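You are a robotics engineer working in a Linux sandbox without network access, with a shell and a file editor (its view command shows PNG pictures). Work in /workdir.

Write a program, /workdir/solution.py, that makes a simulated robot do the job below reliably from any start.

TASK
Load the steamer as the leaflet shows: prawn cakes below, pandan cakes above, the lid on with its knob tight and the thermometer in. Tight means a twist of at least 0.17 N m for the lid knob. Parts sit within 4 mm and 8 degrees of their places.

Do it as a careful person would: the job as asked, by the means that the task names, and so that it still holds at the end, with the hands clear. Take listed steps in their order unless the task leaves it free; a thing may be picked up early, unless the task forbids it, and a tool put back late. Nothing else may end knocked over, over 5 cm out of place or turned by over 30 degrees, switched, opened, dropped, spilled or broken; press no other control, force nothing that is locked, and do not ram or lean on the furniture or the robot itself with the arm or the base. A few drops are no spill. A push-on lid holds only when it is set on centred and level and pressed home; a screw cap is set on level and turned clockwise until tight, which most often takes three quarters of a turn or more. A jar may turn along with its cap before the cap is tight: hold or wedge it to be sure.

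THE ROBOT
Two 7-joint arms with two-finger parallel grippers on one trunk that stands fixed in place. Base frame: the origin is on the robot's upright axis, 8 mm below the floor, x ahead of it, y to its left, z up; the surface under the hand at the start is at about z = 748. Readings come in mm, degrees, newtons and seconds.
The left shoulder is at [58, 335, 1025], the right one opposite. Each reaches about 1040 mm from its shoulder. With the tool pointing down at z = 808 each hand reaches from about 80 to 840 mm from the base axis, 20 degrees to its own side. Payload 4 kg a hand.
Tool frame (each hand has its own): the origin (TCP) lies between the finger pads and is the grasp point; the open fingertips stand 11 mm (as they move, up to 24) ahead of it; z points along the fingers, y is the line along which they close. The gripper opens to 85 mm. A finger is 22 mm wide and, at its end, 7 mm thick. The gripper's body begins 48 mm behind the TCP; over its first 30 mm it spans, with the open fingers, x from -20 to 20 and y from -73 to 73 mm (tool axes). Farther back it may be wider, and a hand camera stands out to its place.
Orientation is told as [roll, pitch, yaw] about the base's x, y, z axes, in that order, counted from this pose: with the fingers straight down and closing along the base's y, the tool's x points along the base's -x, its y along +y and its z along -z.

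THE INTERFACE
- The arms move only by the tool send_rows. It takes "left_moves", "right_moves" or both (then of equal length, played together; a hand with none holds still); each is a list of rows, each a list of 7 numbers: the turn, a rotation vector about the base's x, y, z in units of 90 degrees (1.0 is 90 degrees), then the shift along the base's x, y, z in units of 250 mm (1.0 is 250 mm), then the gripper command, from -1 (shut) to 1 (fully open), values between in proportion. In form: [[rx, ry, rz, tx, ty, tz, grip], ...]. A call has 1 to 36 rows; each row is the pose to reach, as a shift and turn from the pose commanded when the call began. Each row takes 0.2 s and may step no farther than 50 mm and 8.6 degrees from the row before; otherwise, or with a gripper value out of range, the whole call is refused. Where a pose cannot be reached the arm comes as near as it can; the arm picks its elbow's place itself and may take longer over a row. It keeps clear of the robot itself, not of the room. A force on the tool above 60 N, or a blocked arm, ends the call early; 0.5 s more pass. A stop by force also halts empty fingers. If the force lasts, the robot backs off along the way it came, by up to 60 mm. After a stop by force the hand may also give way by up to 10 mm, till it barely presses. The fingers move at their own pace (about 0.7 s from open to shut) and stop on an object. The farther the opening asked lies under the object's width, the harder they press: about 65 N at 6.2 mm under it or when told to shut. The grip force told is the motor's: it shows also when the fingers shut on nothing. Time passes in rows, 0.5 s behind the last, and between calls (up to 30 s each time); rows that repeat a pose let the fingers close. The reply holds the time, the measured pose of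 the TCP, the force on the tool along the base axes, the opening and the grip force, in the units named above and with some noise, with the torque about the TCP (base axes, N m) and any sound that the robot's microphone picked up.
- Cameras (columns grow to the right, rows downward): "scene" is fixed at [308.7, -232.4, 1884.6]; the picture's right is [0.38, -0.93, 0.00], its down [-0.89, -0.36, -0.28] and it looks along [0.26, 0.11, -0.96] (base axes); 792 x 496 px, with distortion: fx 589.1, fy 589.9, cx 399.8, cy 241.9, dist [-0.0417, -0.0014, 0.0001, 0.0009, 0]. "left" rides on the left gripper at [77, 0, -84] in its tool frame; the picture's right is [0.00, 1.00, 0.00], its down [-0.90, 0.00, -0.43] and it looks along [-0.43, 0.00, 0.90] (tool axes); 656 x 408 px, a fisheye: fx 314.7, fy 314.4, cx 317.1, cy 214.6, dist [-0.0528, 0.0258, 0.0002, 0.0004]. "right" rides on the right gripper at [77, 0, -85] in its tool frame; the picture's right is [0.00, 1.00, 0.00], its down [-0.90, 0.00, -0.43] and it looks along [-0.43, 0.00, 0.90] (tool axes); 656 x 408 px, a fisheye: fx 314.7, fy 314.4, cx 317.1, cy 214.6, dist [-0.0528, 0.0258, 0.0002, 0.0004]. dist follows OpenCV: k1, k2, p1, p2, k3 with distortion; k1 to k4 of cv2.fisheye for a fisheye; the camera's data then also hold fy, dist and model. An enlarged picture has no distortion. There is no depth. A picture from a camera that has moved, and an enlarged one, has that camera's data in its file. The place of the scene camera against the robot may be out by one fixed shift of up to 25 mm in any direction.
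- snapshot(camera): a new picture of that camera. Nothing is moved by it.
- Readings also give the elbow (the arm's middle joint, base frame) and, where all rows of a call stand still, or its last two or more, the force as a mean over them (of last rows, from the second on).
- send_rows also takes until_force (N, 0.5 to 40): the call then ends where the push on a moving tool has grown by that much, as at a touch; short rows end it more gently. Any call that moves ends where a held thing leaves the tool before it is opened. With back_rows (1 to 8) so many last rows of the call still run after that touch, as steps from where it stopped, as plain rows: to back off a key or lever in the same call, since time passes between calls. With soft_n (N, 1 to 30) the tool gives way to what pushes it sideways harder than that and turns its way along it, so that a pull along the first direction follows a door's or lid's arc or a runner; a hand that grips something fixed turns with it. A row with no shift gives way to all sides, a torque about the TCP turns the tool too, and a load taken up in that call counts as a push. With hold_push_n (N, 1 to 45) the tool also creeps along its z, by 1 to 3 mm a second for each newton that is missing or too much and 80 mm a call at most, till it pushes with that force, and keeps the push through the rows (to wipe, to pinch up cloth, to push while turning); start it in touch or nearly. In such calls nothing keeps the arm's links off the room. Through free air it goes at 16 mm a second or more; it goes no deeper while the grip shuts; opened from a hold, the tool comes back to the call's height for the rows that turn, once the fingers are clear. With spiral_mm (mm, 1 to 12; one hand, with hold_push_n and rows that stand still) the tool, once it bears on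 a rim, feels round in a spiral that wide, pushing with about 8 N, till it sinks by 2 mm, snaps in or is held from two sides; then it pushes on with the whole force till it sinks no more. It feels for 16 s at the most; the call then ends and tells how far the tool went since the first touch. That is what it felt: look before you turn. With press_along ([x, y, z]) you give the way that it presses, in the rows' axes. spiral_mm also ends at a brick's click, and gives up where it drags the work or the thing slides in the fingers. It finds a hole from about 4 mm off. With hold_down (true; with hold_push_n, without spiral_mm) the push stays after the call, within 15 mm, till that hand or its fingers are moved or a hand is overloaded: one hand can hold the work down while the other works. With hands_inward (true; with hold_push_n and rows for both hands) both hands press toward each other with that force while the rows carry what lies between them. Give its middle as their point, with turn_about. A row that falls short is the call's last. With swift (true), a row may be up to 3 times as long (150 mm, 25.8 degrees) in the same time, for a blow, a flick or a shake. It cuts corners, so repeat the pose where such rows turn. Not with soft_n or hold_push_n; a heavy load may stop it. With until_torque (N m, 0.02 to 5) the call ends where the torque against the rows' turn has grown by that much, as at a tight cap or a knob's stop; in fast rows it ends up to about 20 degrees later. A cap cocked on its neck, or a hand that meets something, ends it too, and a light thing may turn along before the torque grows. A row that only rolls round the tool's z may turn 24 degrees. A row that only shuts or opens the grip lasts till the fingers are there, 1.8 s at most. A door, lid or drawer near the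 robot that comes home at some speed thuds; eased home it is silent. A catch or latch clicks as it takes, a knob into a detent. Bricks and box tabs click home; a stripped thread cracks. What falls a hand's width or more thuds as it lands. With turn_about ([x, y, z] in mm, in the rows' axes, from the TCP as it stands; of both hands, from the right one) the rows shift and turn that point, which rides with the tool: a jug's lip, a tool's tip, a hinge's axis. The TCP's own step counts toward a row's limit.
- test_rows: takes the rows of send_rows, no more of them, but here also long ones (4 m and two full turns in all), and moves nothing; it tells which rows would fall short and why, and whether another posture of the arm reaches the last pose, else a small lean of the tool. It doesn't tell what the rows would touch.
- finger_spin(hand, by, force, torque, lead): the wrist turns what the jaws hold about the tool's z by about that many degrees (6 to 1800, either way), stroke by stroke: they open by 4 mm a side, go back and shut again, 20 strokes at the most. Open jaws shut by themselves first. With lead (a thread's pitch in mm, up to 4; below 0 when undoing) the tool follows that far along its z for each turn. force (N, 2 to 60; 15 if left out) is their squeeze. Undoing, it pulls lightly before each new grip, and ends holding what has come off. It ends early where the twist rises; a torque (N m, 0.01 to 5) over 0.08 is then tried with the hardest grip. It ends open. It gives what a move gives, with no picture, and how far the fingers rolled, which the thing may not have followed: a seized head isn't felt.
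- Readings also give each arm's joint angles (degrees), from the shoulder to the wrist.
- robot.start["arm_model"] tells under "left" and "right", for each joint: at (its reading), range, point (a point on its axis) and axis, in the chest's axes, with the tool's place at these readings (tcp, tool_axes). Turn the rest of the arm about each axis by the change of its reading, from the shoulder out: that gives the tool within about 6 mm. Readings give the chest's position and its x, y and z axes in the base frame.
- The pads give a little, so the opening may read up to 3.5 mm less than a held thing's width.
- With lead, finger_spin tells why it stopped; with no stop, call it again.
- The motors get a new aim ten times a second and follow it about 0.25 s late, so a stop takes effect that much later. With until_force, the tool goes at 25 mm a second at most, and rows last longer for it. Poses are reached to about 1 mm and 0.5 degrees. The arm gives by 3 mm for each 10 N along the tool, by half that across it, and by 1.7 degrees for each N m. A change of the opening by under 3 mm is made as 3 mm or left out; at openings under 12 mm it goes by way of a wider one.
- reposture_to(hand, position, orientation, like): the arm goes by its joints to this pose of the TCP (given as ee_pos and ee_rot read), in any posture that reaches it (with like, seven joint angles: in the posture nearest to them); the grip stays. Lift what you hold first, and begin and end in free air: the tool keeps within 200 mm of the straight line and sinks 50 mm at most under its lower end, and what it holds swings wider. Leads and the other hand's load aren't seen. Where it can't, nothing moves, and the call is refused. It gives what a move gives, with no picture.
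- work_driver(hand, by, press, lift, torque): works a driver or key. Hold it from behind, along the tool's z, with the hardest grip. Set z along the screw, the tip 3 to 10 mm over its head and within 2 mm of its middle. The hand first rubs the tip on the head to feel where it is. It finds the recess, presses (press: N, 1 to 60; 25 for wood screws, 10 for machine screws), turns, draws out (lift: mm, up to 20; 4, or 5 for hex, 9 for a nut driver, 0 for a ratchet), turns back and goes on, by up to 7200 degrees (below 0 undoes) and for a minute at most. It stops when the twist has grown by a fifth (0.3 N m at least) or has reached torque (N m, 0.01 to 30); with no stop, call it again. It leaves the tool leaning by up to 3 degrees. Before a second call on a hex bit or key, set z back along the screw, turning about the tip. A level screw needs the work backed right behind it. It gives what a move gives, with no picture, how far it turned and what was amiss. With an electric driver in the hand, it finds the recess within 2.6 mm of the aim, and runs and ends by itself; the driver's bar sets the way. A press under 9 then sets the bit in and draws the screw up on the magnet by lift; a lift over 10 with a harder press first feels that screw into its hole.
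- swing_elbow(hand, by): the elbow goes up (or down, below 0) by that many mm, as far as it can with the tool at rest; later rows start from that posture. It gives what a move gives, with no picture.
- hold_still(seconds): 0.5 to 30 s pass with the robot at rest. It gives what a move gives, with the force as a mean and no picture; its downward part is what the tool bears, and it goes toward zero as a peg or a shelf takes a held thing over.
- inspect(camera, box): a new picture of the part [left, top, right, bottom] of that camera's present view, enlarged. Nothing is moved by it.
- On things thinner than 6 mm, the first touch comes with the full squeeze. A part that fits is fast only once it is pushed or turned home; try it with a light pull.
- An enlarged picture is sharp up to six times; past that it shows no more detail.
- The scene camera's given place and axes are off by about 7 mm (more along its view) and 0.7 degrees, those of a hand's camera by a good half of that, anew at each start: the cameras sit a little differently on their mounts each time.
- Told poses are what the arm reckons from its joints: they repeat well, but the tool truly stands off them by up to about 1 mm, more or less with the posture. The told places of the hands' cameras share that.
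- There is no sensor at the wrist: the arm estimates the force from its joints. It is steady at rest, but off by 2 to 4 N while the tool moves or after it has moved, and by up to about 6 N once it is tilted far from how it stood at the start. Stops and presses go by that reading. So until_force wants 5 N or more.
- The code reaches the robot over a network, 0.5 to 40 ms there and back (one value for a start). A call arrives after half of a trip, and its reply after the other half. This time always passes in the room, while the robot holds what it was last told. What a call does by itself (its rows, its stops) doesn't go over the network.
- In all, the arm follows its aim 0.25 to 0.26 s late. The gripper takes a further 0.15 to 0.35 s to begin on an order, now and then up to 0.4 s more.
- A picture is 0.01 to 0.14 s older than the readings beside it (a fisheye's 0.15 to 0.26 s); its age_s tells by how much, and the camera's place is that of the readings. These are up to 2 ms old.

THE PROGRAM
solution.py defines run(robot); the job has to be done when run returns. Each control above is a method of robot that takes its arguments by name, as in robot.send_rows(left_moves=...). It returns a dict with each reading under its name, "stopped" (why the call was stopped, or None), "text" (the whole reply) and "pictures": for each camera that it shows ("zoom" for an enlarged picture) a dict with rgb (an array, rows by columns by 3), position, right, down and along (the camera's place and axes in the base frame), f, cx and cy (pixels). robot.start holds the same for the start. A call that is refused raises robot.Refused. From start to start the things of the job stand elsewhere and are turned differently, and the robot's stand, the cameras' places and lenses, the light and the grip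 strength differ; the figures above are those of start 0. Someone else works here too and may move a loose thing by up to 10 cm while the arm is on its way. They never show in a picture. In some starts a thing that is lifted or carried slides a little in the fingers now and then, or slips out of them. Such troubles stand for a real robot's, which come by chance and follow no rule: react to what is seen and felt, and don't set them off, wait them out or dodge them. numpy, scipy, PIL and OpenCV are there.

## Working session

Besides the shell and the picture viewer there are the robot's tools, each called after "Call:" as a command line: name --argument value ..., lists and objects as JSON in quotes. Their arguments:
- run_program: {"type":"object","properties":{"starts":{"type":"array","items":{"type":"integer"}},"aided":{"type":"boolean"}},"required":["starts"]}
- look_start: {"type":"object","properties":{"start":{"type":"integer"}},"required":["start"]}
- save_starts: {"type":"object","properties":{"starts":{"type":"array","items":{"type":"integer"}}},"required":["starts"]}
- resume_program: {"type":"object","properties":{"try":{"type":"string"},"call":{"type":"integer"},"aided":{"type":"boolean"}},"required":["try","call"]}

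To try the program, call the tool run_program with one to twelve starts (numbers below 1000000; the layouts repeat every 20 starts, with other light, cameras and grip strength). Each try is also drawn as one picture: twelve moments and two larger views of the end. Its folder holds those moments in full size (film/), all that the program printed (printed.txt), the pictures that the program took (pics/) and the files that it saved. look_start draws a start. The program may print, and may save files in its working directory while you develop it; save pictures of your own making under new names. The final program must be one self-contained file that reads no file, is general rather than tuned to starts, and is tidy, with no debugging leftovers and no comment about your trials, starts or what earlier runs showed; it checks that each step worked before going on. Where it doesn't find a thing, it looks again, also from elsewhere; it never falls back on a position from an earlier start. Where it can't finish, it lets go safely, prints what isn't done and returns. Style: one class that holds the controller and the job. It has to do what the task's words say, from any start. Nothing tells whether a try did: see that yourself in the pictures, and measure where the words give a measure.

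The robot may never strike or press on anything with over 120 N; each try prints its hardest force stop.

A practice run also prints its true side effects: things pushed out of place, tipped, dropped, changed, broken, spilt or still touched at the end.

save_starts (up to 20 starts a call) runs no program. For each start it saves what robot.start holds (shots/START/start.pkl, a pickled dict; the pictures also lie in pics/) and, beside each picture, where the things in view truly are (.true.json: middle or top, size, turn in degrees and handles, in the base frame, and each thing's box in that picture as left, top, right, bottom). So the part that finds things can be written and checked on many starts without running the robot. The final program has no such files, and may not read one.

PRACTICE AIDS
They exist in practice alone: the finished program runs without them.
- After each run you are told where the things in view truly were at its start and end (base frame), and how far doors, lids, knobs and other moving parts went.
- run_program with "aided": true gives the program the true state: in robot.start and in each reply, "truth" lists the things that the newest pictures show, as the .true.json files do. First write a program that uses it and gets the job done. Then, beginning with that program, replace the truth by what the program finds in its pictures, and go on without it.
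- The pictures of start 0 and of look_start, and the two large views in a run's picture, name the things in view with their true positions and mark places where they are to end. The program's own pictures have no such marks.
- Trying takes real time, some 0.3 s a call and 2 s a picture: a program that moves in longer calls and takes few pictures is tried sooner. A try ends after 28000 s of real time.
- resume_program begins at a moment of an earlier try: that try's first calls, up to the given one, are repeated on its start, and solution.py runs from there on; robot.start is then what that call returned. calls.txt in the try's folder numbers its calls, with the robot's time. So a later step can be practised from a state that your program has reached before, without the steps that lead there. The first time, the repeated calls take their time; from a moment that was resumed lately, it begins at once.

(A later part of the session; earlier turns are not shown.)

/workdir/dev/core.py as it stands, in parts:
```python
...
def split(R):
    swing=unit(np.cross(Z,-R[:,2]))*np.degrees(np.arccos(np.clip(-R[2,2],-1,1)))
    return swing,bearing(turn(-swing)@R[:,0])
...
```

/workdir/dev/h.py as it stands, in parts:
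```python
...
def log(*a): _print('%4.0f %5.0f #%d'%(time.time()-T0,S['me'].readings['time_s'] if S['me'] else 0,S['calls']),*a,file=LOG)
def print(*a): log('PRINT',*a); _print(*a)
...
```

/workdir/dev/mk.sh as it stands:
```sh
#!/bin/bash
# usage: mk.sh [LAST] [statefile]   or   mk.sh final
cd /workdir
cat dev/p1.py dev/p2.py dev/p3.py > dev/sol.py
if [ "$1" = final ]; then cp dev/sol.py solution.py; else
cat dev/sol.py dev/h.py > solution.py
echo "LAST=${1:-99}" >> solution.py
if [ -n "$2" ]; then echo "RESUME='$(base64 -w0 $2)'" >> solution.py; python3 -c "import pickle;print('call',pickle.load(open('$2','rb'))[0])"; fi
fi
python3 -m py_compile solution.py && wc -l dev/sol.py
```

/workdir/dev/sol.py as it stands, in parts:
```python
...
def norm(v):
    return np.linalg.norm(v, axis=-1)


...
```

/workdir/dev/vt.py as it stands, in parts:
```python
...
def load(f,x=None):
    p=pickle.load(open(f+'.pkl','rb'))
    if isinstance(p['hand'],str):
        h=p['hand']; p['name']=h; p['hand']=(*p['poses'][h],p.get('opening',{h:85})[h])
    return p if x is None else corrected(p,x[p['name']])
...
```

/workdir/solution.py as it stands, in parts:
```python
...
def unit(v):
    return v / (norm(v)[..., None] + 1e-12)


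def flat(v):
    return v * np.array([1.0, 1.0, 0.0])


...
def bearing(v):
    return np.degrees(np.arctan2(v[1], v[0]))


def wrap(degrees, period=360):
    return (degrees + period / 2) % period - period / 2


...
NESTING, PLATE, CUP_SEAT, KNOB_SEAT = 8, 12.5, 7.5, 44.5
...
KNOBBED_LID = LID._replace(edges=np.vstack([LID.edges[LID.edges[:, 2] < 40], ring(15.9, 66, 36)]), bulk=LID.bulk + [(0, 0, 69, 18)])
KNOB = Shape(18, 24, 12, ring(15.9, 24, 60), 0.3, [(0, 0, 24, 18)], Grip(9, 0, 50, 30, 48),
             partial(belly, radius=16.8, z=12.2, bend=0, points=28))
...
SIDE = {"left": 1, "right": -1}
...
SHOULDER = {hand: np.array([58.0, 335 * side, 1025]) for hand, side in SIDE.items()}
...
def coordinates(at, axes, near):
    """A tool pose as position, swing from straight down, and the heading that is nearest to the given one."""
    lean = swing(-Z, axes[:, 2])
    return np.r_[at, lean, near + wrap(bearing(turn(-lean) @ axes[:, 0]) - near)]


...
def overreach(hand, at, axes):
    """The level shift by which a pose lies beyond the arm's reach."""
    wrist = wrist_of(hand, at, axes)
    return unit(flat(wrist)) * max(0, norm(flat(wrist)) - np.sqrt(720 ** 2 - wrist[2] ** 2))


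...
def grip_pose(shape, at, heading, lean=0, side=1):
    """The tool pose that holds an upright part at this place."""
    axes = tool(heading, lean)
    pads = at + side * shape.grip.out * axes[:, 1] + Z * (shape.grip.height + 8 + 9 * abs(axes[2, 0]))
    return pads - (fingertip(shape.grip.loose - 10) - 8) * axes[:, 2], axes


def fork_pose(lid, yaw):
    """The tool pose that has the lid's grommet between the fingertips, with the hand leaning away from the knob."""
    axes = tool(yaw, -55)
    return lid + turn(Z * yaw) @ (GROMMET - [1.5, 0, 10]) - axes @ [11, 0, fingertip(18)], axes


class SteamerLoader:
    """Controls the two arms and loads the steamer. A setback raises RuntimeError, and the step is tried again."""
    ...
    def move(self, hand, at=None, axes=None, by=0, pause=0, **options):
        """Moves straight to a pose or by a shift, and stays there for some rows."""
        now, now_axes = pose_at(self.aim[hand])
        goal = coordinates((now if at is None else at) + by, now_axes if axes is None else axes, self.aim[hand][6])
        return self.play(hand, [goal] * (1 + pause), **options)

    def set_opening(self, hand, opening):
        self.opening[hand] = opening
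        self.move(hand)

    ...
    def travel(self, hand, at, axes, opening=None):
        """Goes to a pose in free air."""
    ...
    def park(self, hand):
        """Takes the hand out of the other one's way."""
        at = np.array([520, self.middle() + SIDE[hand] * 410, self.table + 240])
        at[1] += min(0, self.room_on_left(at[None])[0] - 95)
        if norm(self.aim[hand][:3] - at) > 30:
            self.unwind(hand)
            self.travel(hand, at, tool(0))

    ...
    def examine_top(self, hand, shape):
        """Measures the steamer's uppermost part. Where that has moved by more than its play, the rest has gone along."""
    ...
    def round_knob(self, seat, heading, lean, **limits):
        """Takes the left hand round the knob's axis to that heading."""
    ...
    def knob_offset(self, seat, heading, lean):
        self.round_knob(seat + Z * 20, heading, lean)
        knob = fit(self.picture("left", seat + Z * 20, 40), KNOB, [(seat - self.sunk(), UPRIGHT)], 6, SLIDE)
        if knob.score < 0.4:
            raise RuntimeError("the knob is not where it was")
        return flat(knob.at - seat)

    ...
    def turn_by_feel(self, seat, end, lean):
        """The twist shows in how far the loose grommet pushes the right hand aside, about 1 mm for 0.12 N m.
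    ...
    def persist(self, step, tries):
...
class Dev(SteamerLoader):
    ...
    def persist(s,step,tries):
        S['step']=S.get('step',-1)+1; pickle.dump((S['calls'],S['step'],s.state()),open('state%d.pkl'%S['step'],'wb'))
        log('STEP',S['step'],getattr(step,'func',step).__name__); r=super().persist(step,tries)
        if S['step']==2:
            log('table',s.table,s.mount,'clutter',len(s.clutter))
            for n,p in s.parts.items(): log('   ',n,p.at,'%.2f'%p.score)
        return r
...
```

```bash
cd /workdir/dev && cat > u15.py <<'EOF'
import sys,glob,collections,numpy as np
def parse(l):
    tag,kind,v,L=eval(l.split('STATE',1)[1]); A=lambda n:np.array([t[1:6] for t in L if t[0].startswith(n)],float).reshape(-1,5)
    return tag,kind+str(v),dict(pot=A('steamer pot'),tier=A('steamer tier'),lid=A('steamer lid'),prawn=A('prawn'),pandan=A('pandan'))
def ch(a,b,c):
    out=[]
    for x in a:
        d=np.linalg.norm(b[:,:3]-x[:3],axis=1)
        if len(d) and d.min()<25:
            y=b[d.argmin()]-x; y[3]=(y[3]+180)%360-180
            out.append((np.degrees(np.arctan2(*(x-c)[1::-1]))//10,y))
    return out
f=lambda o:' '.join('%d:(%s)'%(a*10,','.join('%d'%v for v in y)) for a,y in sorted(o,key=lambda t:t[0]) if abs(y).max()>1.5)
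for D in sorted(sum((glob.glob('/workdir/runs/'+a+'*') for a in sys.argv[1:]),[])):
    prev=None
    for l in open(D+'/log.txt'):
        if ' STATE ' in l:
            tag,kind,d=parse(l)
            if prev and len(d['pot']) and max([0,*prev['pandan'][:,4]])<3:
                c={k:ch(prev[k],d[k],d['pot'][0]) for k in d}
                if any(abs(y[3])>2.5 or abs(y[4])>2 for k in('prawn','pandan') for a,y in c[k]):
                    g=lambda y:','.join('%d'%v for v in y)
                    print(D[-3:],l.split()[2],kind,tag,'lid',g(c['lid'][0][1]),'t2',g(c['tier'][-1][1][[0,1,3]]),'| up',f(c['pandan']),'| low',f(c['prawn']))
            prev=d
EOF
python3 u15.py 057 059 060
```

```text
403 #415 F0 held lid -1,-1,2,0,1 t2 -1,0,0 | up -180:(-3,0,0,3,0) 30:(-3,-1,0,1,0) | low 
403 #468 F1 held lid 4,-1,3,-6,2 t2 3,-1,3 | up -180:(3,-3,0,1,0) -110:(4,0,0,2,0) -40:(2,2,0,6,0) 40:(3,0,0,2,0) 100:(-2,-1,0,-1,0) | low 
403 #884 R1 straight lid 1,0,0,3,0 t2 1,-1,-3 | up -180:(2,0,0,-3,0) -110:(-2,3,0,5,0) -40:(0,-4,0,-2,0) 30:(1,-4,0,-2,0) 110:(3,0,0,-2,0) | low 
403 #1038 T0 held lid -4,-1,2,1,1 t2 -2,-1,0 | up -180:(-1,1,0,14,0) -110:(-2,0,0,0,0) 30:(0,0,0,3,0) 100:(-1,2,0,-1,0) | low 
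403 #1109 T1 held lid -3,2,3,1,2 t2 -3,1,0 | up -180:(-3,1,0,2,0) -110:(-3,-1,0,1,0) -40:(-3,-1,0,4,0) 30:(-2,0,0,2,0) 100:(-1,-2,0,2,0) | low 
403 #1248 T1 held lid -7,1,3,5,2 t2 -4,0,3 | up -180:(-5,-2,0,0,0) -110:(-3,-1,0,4,0) -40:(-4,4,0,6,0) 30:(-7,4,0,17,0) 100:(-10,0,0,0,0) | low 
403 #1499 T0 after lid 0,0,-1,1,-1 t2 -1,0,-5 | up -180:(-1,4,2,-6,9) -110:(-6,0,0,-5,0) -40:(-2,-5,0,-4,0) 30:(1,-5,0,-4,0) 100:(3,0,0,-5,0) | low 
404 #354 F1 held lid 5,1,3,-5,2 t2 3,-1,2 | up -180:(2,-1,0,2,0) -110:(3,-1,0,2,0) -40:(2,2,0,1,0) 30:(2,2,0,3,0) 110:(2,-1,0,2,0) | low -180:(2,-1,0,0,0) -110:(2,-1,0,0,0) 40:(2,-1,0,0,0) 110:(2,-1,0,0,0)
404 #737 F0 held lid -1,2,3,-1,1 t2 0,-1,-1 | up -40:(-1,-6,0,-3,0) 40:(-1,-3,0,4,0) 110:(0,-2,0,-2,0) | low -180:(-3,-1,0,0,0) -110:(-4,-2,0,-1,0) 110:(-4,-3,0,0,0)
404 #856 R1 after lid 0,0,-3,-3,-2 t2 1,0,1 | up -40:(2,1,0,-2,0) 30:(4,0,-1,-4,0) | low 
409 #462 F0 held lid 1,3,2,1,0 t2 -1,-1,0 | up -180:(0,-3,0,1,0) -110:(0,-2,0,2,0) -30:(-1,-3,0,5,0) 30:(0,-2,0,2,0) 110:(0,-2,0,2,0) | low 
410 #427 F0 held lid 2,2,4,-2,1 t2 -1,0,0 | up -110:(-2,-3,0,9,0) 40:(-3,-3,0,-7,0) | low 
410 #533 F0 held lid -1,-1,4,2,1 t2 1,0,0 | up -110:(3,3,0,4,0) -40:(4,0,0,-1,0) 40:(3,3,0,2,0) | low 
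410 #586 F1 held lid 0,1,5,0,1 t2 0,0,0 | up -110:(-4,-2,0,0,0) -40:(-3,-2,0,4,0) | low 
410 #1030 T0 held lid 1,-2,3,1,0 t2 2,2,1 | up -110:(6,3,0,1,0) -40:(6,5,0,5,0) | low 
411 #301 F0 held lid 3,1,1,-1,1 t2 0,0,0 | up -110:(-3,0,0,5,0) -40:(-3,2,0,5,0) 30:(-2,-1,0,6,0) 100:(-2,1,0,1,0) 170:(-3,0,0,-6,0) | low 
411 #352 F0 after lid -1,0,-1,10,-1 t2 1,-1,-1 | up -120:(2,-1,0,-1,0) -40:(4,-4,0,-2,0) 30:(4,-2,0,-2,0) 100:(6,0,0,6,0) 170:(4,2,0,-3,0) | low 
411 #578 F1 held lid 3,0,2,-3,2 t2 1,0,0 | up -180:(1,1,0,3,0) -50:(2,0,0,0,0) 20:(2,1,0,0,0) 100:(0,1,0,3,0) | low 
411 #1387 T1 held lid 5,3,3,-6,2 t2 3,1,-2 | up -180:(3,4,0,-9,0) -120:(3,1,2,65,17) -50:(4,2,2,8,23) 30:(4,0,0,26,0) 100:(7,-3,2,-36,34) | low -110:(2,0,0,1,0) -40:(0,0,0,2,0) 30:(-1,2,0,3,0) 100:(-2,0,0,1,0) 180:(0,0,0,3,0)
412 #795 R1 after lid -3,-1,-2,-7,-1 t2 -1,1,-2 | up -110:(-4,1,0,-1,0) -40:(-5,-1,0,3,0) 100:(-1,-1,0,4,0) 180:(-3,1,0,4,0) | low 20:(-2,0,0,-2,0)
412 #859 T0 after lid -2,4,-1,1,-1 t2 -1,1,1 | up -120:(-1,1,2,11,17) -50:(0,4,2,-8,15) 30:(-5,1,3,59,36) 100:(-2,2,0,10,0) 170:(2,1,0,38,0) | low 
414 #303 F1 held lid -2,-1,2,3,0 t2 -1,2,1 | up -180:(-4,3,2,8,33) -110:(-2,6,2,38,34) -30:(-2,6,3,-4,28) 40:(-6,3,2,-1,33) | low -110:(-1,2,0,2,0) 110:(-1,2,0,0,0)
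403 #569 B0 lift lid 3,1,1,-3,1 t2 0,-1,0 | up -30:(-3,0,0,22,0) 30:(-1,-1,0,-6,0) 100:(-2,-1,0,-8,0) | low 
403 #593 B0 close lid -5,2,0,4,0 t2 -2,0,2 | up -180:(0,-3,0,9,0) -110:(1,-2,0,5,0) -40:(1,-2,0,8,0) 30:(-1,-3,0,-6,0) 100:(-2,-5,0,2,0) | low 
403 #664 A0 lift lid -2,0,2,1,1 t2 -3,-2,-3 | up -180:(-2,1,0,-5,0) -110:(-8,0,0,-3,0) -40:(-6,-5,0,-11,0) 30:(-1,-2,0,-5,0) 110:(0,0,0,-2,0) | low 
403 #815 W0 back lid 0,-3,0,-2,0 t2 1,-1,1 | up -110:(4,0,0,4,0) | low 
403 #867 W0 back lid 1,1,0,-20,0 t2 0,1,2 | up 170:(-1,-5,0,5,0) | low 
403 #872 A0 lift lid 0,2,2,0,1 t2 -1,-1,-1 | up -110:(-3,0,0,-5,0) 100:(-5,0,0,-6,0) | low 
403 #967 W0 push lid 1,-1,1,6,0 t2 -1,0,-9 | up -180:(-1,9,0,-12,0) -110:(-6,2,0,-4,0) -40:(-8,-10,3,-29,37) 30:(1,-7,0,-7,0) 110:(10,1,0,-11,0) | low 
```

```bash
cd /workdir/dev && cat > u16.py <<'EOF'
import sys; a=sys.argv[1:]; sys.argv=sys.argv[:1]
from u15 import *
for D in sorted(sum((glob.glob('/workdir/runs/'+x+'*') for x in a),[])):
    prev=None; out=collections.defaultdict(list)
    for l in open(D+'/log.txt'):
        if ' STATE ' in l:
            tag,kind,d=parse(l)
            if prev and len(d['pot']) and max([0,*prev['pandan'][:,4]])<3 and prev['lid'][0,4]<3:
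                c={k:ch(prev[k],d[k],d['pot'][0]) for k in d}
                ev=any(abs(y[3])>2.5 or abs(y[4])>2 for k in('prawn','pandan') for _,y in c[k])
                out[tag in('held','lift')].append(((prev['lid'][0,3]-prev['tier'][-1,3]+180)%360-180,ev))
            prev=d
    for k in(True,False):
        C=collections.Counter(y for y,e in out[k]); E=collections.Counter(y for y,e in out[k] if e)
        if C: print(D[-12:],'lift ' if k else 'other',' '.join('%d:%s%d'%(y,'%d/'%E[y] if E[y] else '',C[y]) for y in sorted(C)))
EOF
python3 u16.py 057 059 060
```

```text
057_start400 lift  -9:2 -7:1 -1:1 0:1 1:2 2:1 4:1
057_start400 other -9:2 -7:1 0:2 1:2 2:1 4:1
057_start402 lift  -3:1 -1:1 0:6 1:2 2:1 3:4 4:2 5:1
057_start402 other -3:1 -2:3 -1:2 0:11 1:1 2:3 3:4 4:2 5:1
057_start403 lift  -9:1 -3:1/1 -1:1 0:1/10 1:1/3 3:2/2
057_start403 other -9:1 -6:1/2 -2:2 -1:8 0:1/8 1:4 3:2
057_start404 lift  -3:1 -2:1 -1:5 0:1/5 1:4 2:1 4:1/1
057_start404 other -3:6 -2:5 -1:7 0:6 1:1/4
057_start409 lift  0:7 1:1/8 2:3
057_start409 other -3:3 -2:4 -1:1 0:7 1:7 2:6
057_start410 lift  -5:1 -2:1 -1:5 0:1/4 1:1/1 2:1/3 3:1/3
057_start410 other -5:1 -3:1 -2:4 -1:8 0:7 1:1 2:1 3:5
057_start411 lift  -2:1/1 -1:4 0:1/3 1:3 2:2 3:1/2 4:1 8:1
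057_start411 other -3:1/2 -2:1 -1:9 0:5 1:3 2:1 3:3 8:1
057_start412 lift  1:1 3:3 4:3 5:1 6:2
057_start412 other 1:1/1 2:1 3:2 4:4 5:1 6:1 7:1/1
057_start414 lift  -4:1/1
060_start403 lift  -16:1/1 -15:1 -12:2 -9:2 -5:2 -4:2 -2:1 -1:2/10 0:5 1:10 2:1 3:1 7:2
060_start403 other -15:6 -12:6 -9:5 -8:1 -5:1/5 -4:9 -3:1 -2:4 -1:1/25 0:16 1:1/26 2:3 3:5 5:1 7:1/6
```

```bash
cd /workdir && cat dev/x3.py dev/x2.py dev/x4.py | cut -c1-260; grep -n "truth" dev/base.py | cut -c1-200; sed -n '200,225p' runs/060_start403/log.txt | cut -c1-60; python3 - <<'EOF'
import pickle
s=pickle.load(open('/workdir/shots/0/start.pkl','rb')); print([j['range'] for j in s['arm_model']['left']['joints']] if 'joints' in s['arm_model']['left'] else s['arm_model']['left'].keys())
EOF
```

```text
_play=Dev.play
def play(s,h,stops,*a,**k):
    try: return _play(s,h,stops,*a,**k)
    finally:
        if S.get('step') in (9,10) and h=='left':
            s.robot.snapshot(camera='left'); T=S['truth']
            T={(t['name'],tuple(t['centre'])):t for t in T}.values()
            log('TRUTH',' | '.join('%d %d %d %d t%d'%(*t['centre'],t['yaw'],t['tilt']) for t in sorted(T,key=lambda t:t['centre'][2]) if t['name'] in('steamer pot','steamer tier','steamer lid','lid knob')),[t['tilt'] for t in T if 'cake' in t['name']],'S%.0f'%
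Dev.play=play

Dev.fill=lambda s,f: True
_play=Dev.play
def play(s,h,stops,*a,**k):
    try: return _play(s,h,stops,*a,**k)
    finally:
        if S.get('step') in (9,10) and h=='left' and s.opening[h]==30:
            s.robot.snapshot(camera='right'); T=S['truth']
            T={(t['name'],round(t['centre'][2]/9)):t for t in T}.values()
            log('TRUTH',' | '.join('%d %d %d %d'%(*t['centre'],t['yaw']) for t in sorted(T,key=lambda t:t['centre'][2]) if t['name'] in('steamer pot','steamer tier','steamer lid','lid knob')),'S%.0f'%s.screwed,h[0],s.opening[h],sys._getframe(2).f_code.co_name)
Dev.play=play

_regard=Dev.regard; RNG=np.random.default_rng(); DROPS={}
def regard(s,h):
    sh=s.parts[s.held[h][0]].shape; k=S['step']
    if sh is KNOB and not DROPS.get(k) or sh is CUP and DROPS.get(k,0)<2 and RNG.random()<0.45:
        DROPS[k]=DROPS.get(k,0)+1; top=s.parts[s.top].at
        if sh is CUP and (RNG.random()<0.7 or not s.vacated[h]): at=top+toward(RNG.uniform(0,360))*RNG.uniform(20,88)+Z*RNG.uniform(75,100)
        else: at=s.vacated[h][0]+Z*RNG.uniform(60,110)
        ax=tool(s.aim[h][6],RNG.uniform(15,45))@s.held[h][2]
        s.travel(h,*s.holding(h,at,ax)); n=s.part_with(h); s.set_opening(h,62); log('DROP',n,at); raise RuntimeError('test drop of '+n)
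    return _regard(s,h)
Dev.regard=regard
22:        s.robot=robot; s.r=robot.start; s.truth=robot.start.get('truth'); s.g={h:1.0 for h in('left','right')}; s.t0=time.time(); s.cam={}
30:        s.r=r; s.truth=r.get('truth',s.truth)
48:        cv2.imwrite(name+'.png',pic['rgb'][...,::-1]); pickle.dump(dict(pic,poses={k:s.pose(k) for k in s.g},hand=h,truth=s.truth),open(name+'.pkl','wb')); return pic
50:        r=s.robot.snapshot(camera=h); s.truth=r.get('truth',s.truth); return s.save(r['pictures'][h],name,h)
57:        s.truth=r.get('truth',s.truth)
60:        L=[t for t in s.truth if name in t['name']]
1083   902 #542 r move<tighten [470.1 -69.4 932.4] h-87 l55 
1084   902 #543 STATE ('lift', 'B', 0, [('steamer pot', 469.
1087   902 #544 r move<tighten [470.3 -69.7 929. ] h-87 l55 
1090   904 #545 r move<set_opening [470.3 -69.7 929.1] h-87 
1090   904 #546 r move<tighten [470.  -69.9 951.1] h-87 l55 
1091   904 #547 STATE ('open', 'B', 0, [('steamer pot', 469.
1092   905 #548 l move<tighten [468.6  -1.6 953.2] h-39 l0 e
1094   906 #549 l move<set_opening [468.6  -1.6 953.2] h-39 
1099   908 #550 l move<tighten [472.3  -4.  953.4] h-39 l0 e
1100   908 #551 STATE ('push', 'W', 0, [('steamer pot', 469.
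1106   909 #552 l move<tighten [469.2  -2.1 953.6] h-38 l0 e
1108   910 #553 l move<set_opening [469.3  -3.3 953.4] h-38 
1108   910 #554 l move<tighten [469.2  -3.  975.5] h-38 l0 e
1109   910 #555 STATE ('back', 'W', 0, [('steamer pot', 469.
1110   912 #556 r tighten<persist [472.4 -69.3 929.6] h-87 l
1115   913 #557 r move<set_opening [472.1 -69.4 929.3] h-87 
1116   913 #558 STATE ('close', 'A', 0, [('steamer pot', 469
1122   914 #559 r move<tighten [472.5 -70.5 932.1] h-87 l55 
1123   914 #560 STATE ('lift', 'A', 0, [('steamer pot', 469.
1126   915 #561 r move<tighten [472.3 -70.  929.6] h-87 l55 
1128   916 #562 r move<set_opening [472.3 -70.  929.7] h-87 
1128   917 #563 r move<tighten [471.4 -70.5 951.2] h-87 l55 
1129   917 #564 STATE ('open', 'A', 0, [('steamer pot', 469.
1130   919 #565 r tighten<persist [471.3 -70.5 929. ] h-87 l
1136   920 #566 r move<set_opening [471.5 -70.6 930.1] h-87 
1137   920 #567 STATE ('close', 'B', 0, [('steamer pot', 469
dict_keys(['at', 'range', 'point', 'axis', 'slides', 'tcp', 'tool_axes'])
```

```bash
cd /workdir && cat > dev/x7.py <<'EOF'

V=dict(l=0,e=0,d=0,kind='R',n=0,on=False,ph='')
def state(s,tag):
    s.robot.inspect(camera='right' if V['ph'].startswith('st') else 'left',box=[220,80,420,300])
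    L=[(t['name'][:12],*t['centre'],t['yaw'],t['tilt']) for t in S['truth'] if abs(t['centre'][0]-s.parts['pot'].at[0])<80 and abs(t['centre'][1]-s.parts['pot'].at[1])<80]
    log('STATE',repr((tag,V['ph'],'',L))); return L
_play=Dev.play
def play(s,h,stops,*a,**k):
    try: return _play(s,h,stops,*a,**k)
    finally:
        c=sys._getframe(2).f_code.co_name
        if V['on'] and c not in('park','look_down','make_ready'): V['k']=V.get('k',0)+1; state(s,h[0]+c+('%d'%s.opening[h])+('.%d'%V['k'] if V['ph'][:2] in('st','li','do') else ''))
Dev.play=play
def phase(p): V.update(ph=p,k=0,on=True)
def hold_lid(s,lid):
    yaw=bearing(lid.axes[:,0]); at,axes=fork_pose(lid.at,yaw)
    s.travel("right", at + Z * 22, axes, 24); phase('close')
    if s.move("right", at, shift=4, until_force=8) and s.aim["right"][2] > at[2] + 3: raise RuntimeError("met grommet")
    s.set_opening("right", 0)
    shift = flat(s.parts["upper tier"].at - lid.at); shift = unit(shift) * min(norm(shift), 2) * (norm(shift) < 5)
    phase('lift%d'%V['l'])
    if V['l']==0: s.move("right", at+shift+Z*3, axes, shift=1.5)
    if V['l']==1: s.move("right", at+Z*3.5, axes); s.move("right", at+shift+Z*3.5, axes)
    if V['l']==2: s.play("right", [coordinates(at+Z*z, axes, s.aim['right'][6]) for z in (7,3.5)]); s.move("right", at+shift+Z*3.5, axes)
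    phase('free%d'%V['l'])
    return shift + Z * 2
def tighten1(s):
    V['on']=False
    lid = s.examine_top("right", KNOBBED_LID)
    T=[t for t in S['truth'] if t['name']=='steamer tier']; L=[t for t in S['truth'] if t['name']=='steamer lid']
    u=s.parts['upper tier']; s.parts['upper tier']=u._replace(at=flat(lid.at+np.subtract(max(T,key=lambda t:t['centre'][2])['centre'],L[0]['centre']))+Z*u.at[2])
    seat, ahead = lid.at + Z * KNOB_SEAT, bearing(lid.at - SHOULDER["left"])
    short = norm(overreach("left", *grip_pose(KNOB, seat, 0)))
    lean, half = (short / 3.2, 50) if short > 11 else (0, 100)
    s.park("right")
    s.travel("left", *grip_pose(KNOB, seat + Z * 20, ahead - half, lean), KNOB.grip.loose)
    seat += np.mean([s.knob_offset(seat, heading, lean) for heading in (ahead - half, ahead + half)], 0)
    seat += hold_lid(s,lid)
    h=ahead+half
    if V['kind']=='L':
        phase('drop'); s.set_opening('right',36); V['on']=False; s.move('right',by=Z*20); return True
    if V['kind']=='R':
        s.round_knob(seat, h, lean, until_force=10)
        while True:
            s.set_opening("left", 30); b=min(1400-s.screwed,2*half); s.round_knob(seat-Z*.5,h-b,lean,until_torque=.7)
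            s.set_opening('left',44); s.round_knob(seat,h,lean)
            if s.screwed>1399: break
        s.set_opening('left',0)
    else:
        h-=RNG.uniform(0,2*half-95)
        s.round_knob(seat,h-40,lean); s.set_opening('left',0); s.round_knob(seat,h,lean); s.screwed=1410
    phase('feel%d'%V['e'])
    s.set_opening('right',19); up=Z*(1.5 if V['e'] else -.5)
    s.round_knob(seat+up,h,lean)
    tight=s.turn_by_feel(seat+up,h-95,lean)
    phase('down%d%d'%(V['e'],V['d']))
    s.set_opening("right", 36)
    s.round_knob(seat+up*V['e'], s.aim["left"][6] + wrap(s.yaw - bearing(lid.axes[:, 0])) + 2, lean)
    s.move("left", by=Z * (-2+1.5*V['d'])-up*V['e'])
    s.set_opening("left", 44); V['on']=False
    for hand in SIDE: s.move(hand, by=Z * 20, shift=10)
    if not tight: print('not tight')
    return True
RNG=np.random.default_rng()
def tighten(s):
    t0=time.time(); k=0
    while time.time()-t0<3600:
        V.update(l=int(RNG.integers(3)),e=int(RNG.integers(2)),d=int(RNG.integers(2)),kind='R' if k==0 else 'TLL'[k%3]); k+=1
        ok=SteamerLoader.persist(s,partial(tighten1,s),1)
        if not ok and k==1: k=0
        if V['kind']!='L' or not ok:
            phase('st'); SteamerLoader.persist(s,s.straighten_lid,2); V['on']=False
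    return True
Dev.tighten=tighten
EOF
dev/mk.sh 10 && cat dev/x7.py >> solution.py && python3 -m py_compile solution.py
```

```text
1458 dev/sol.py
```

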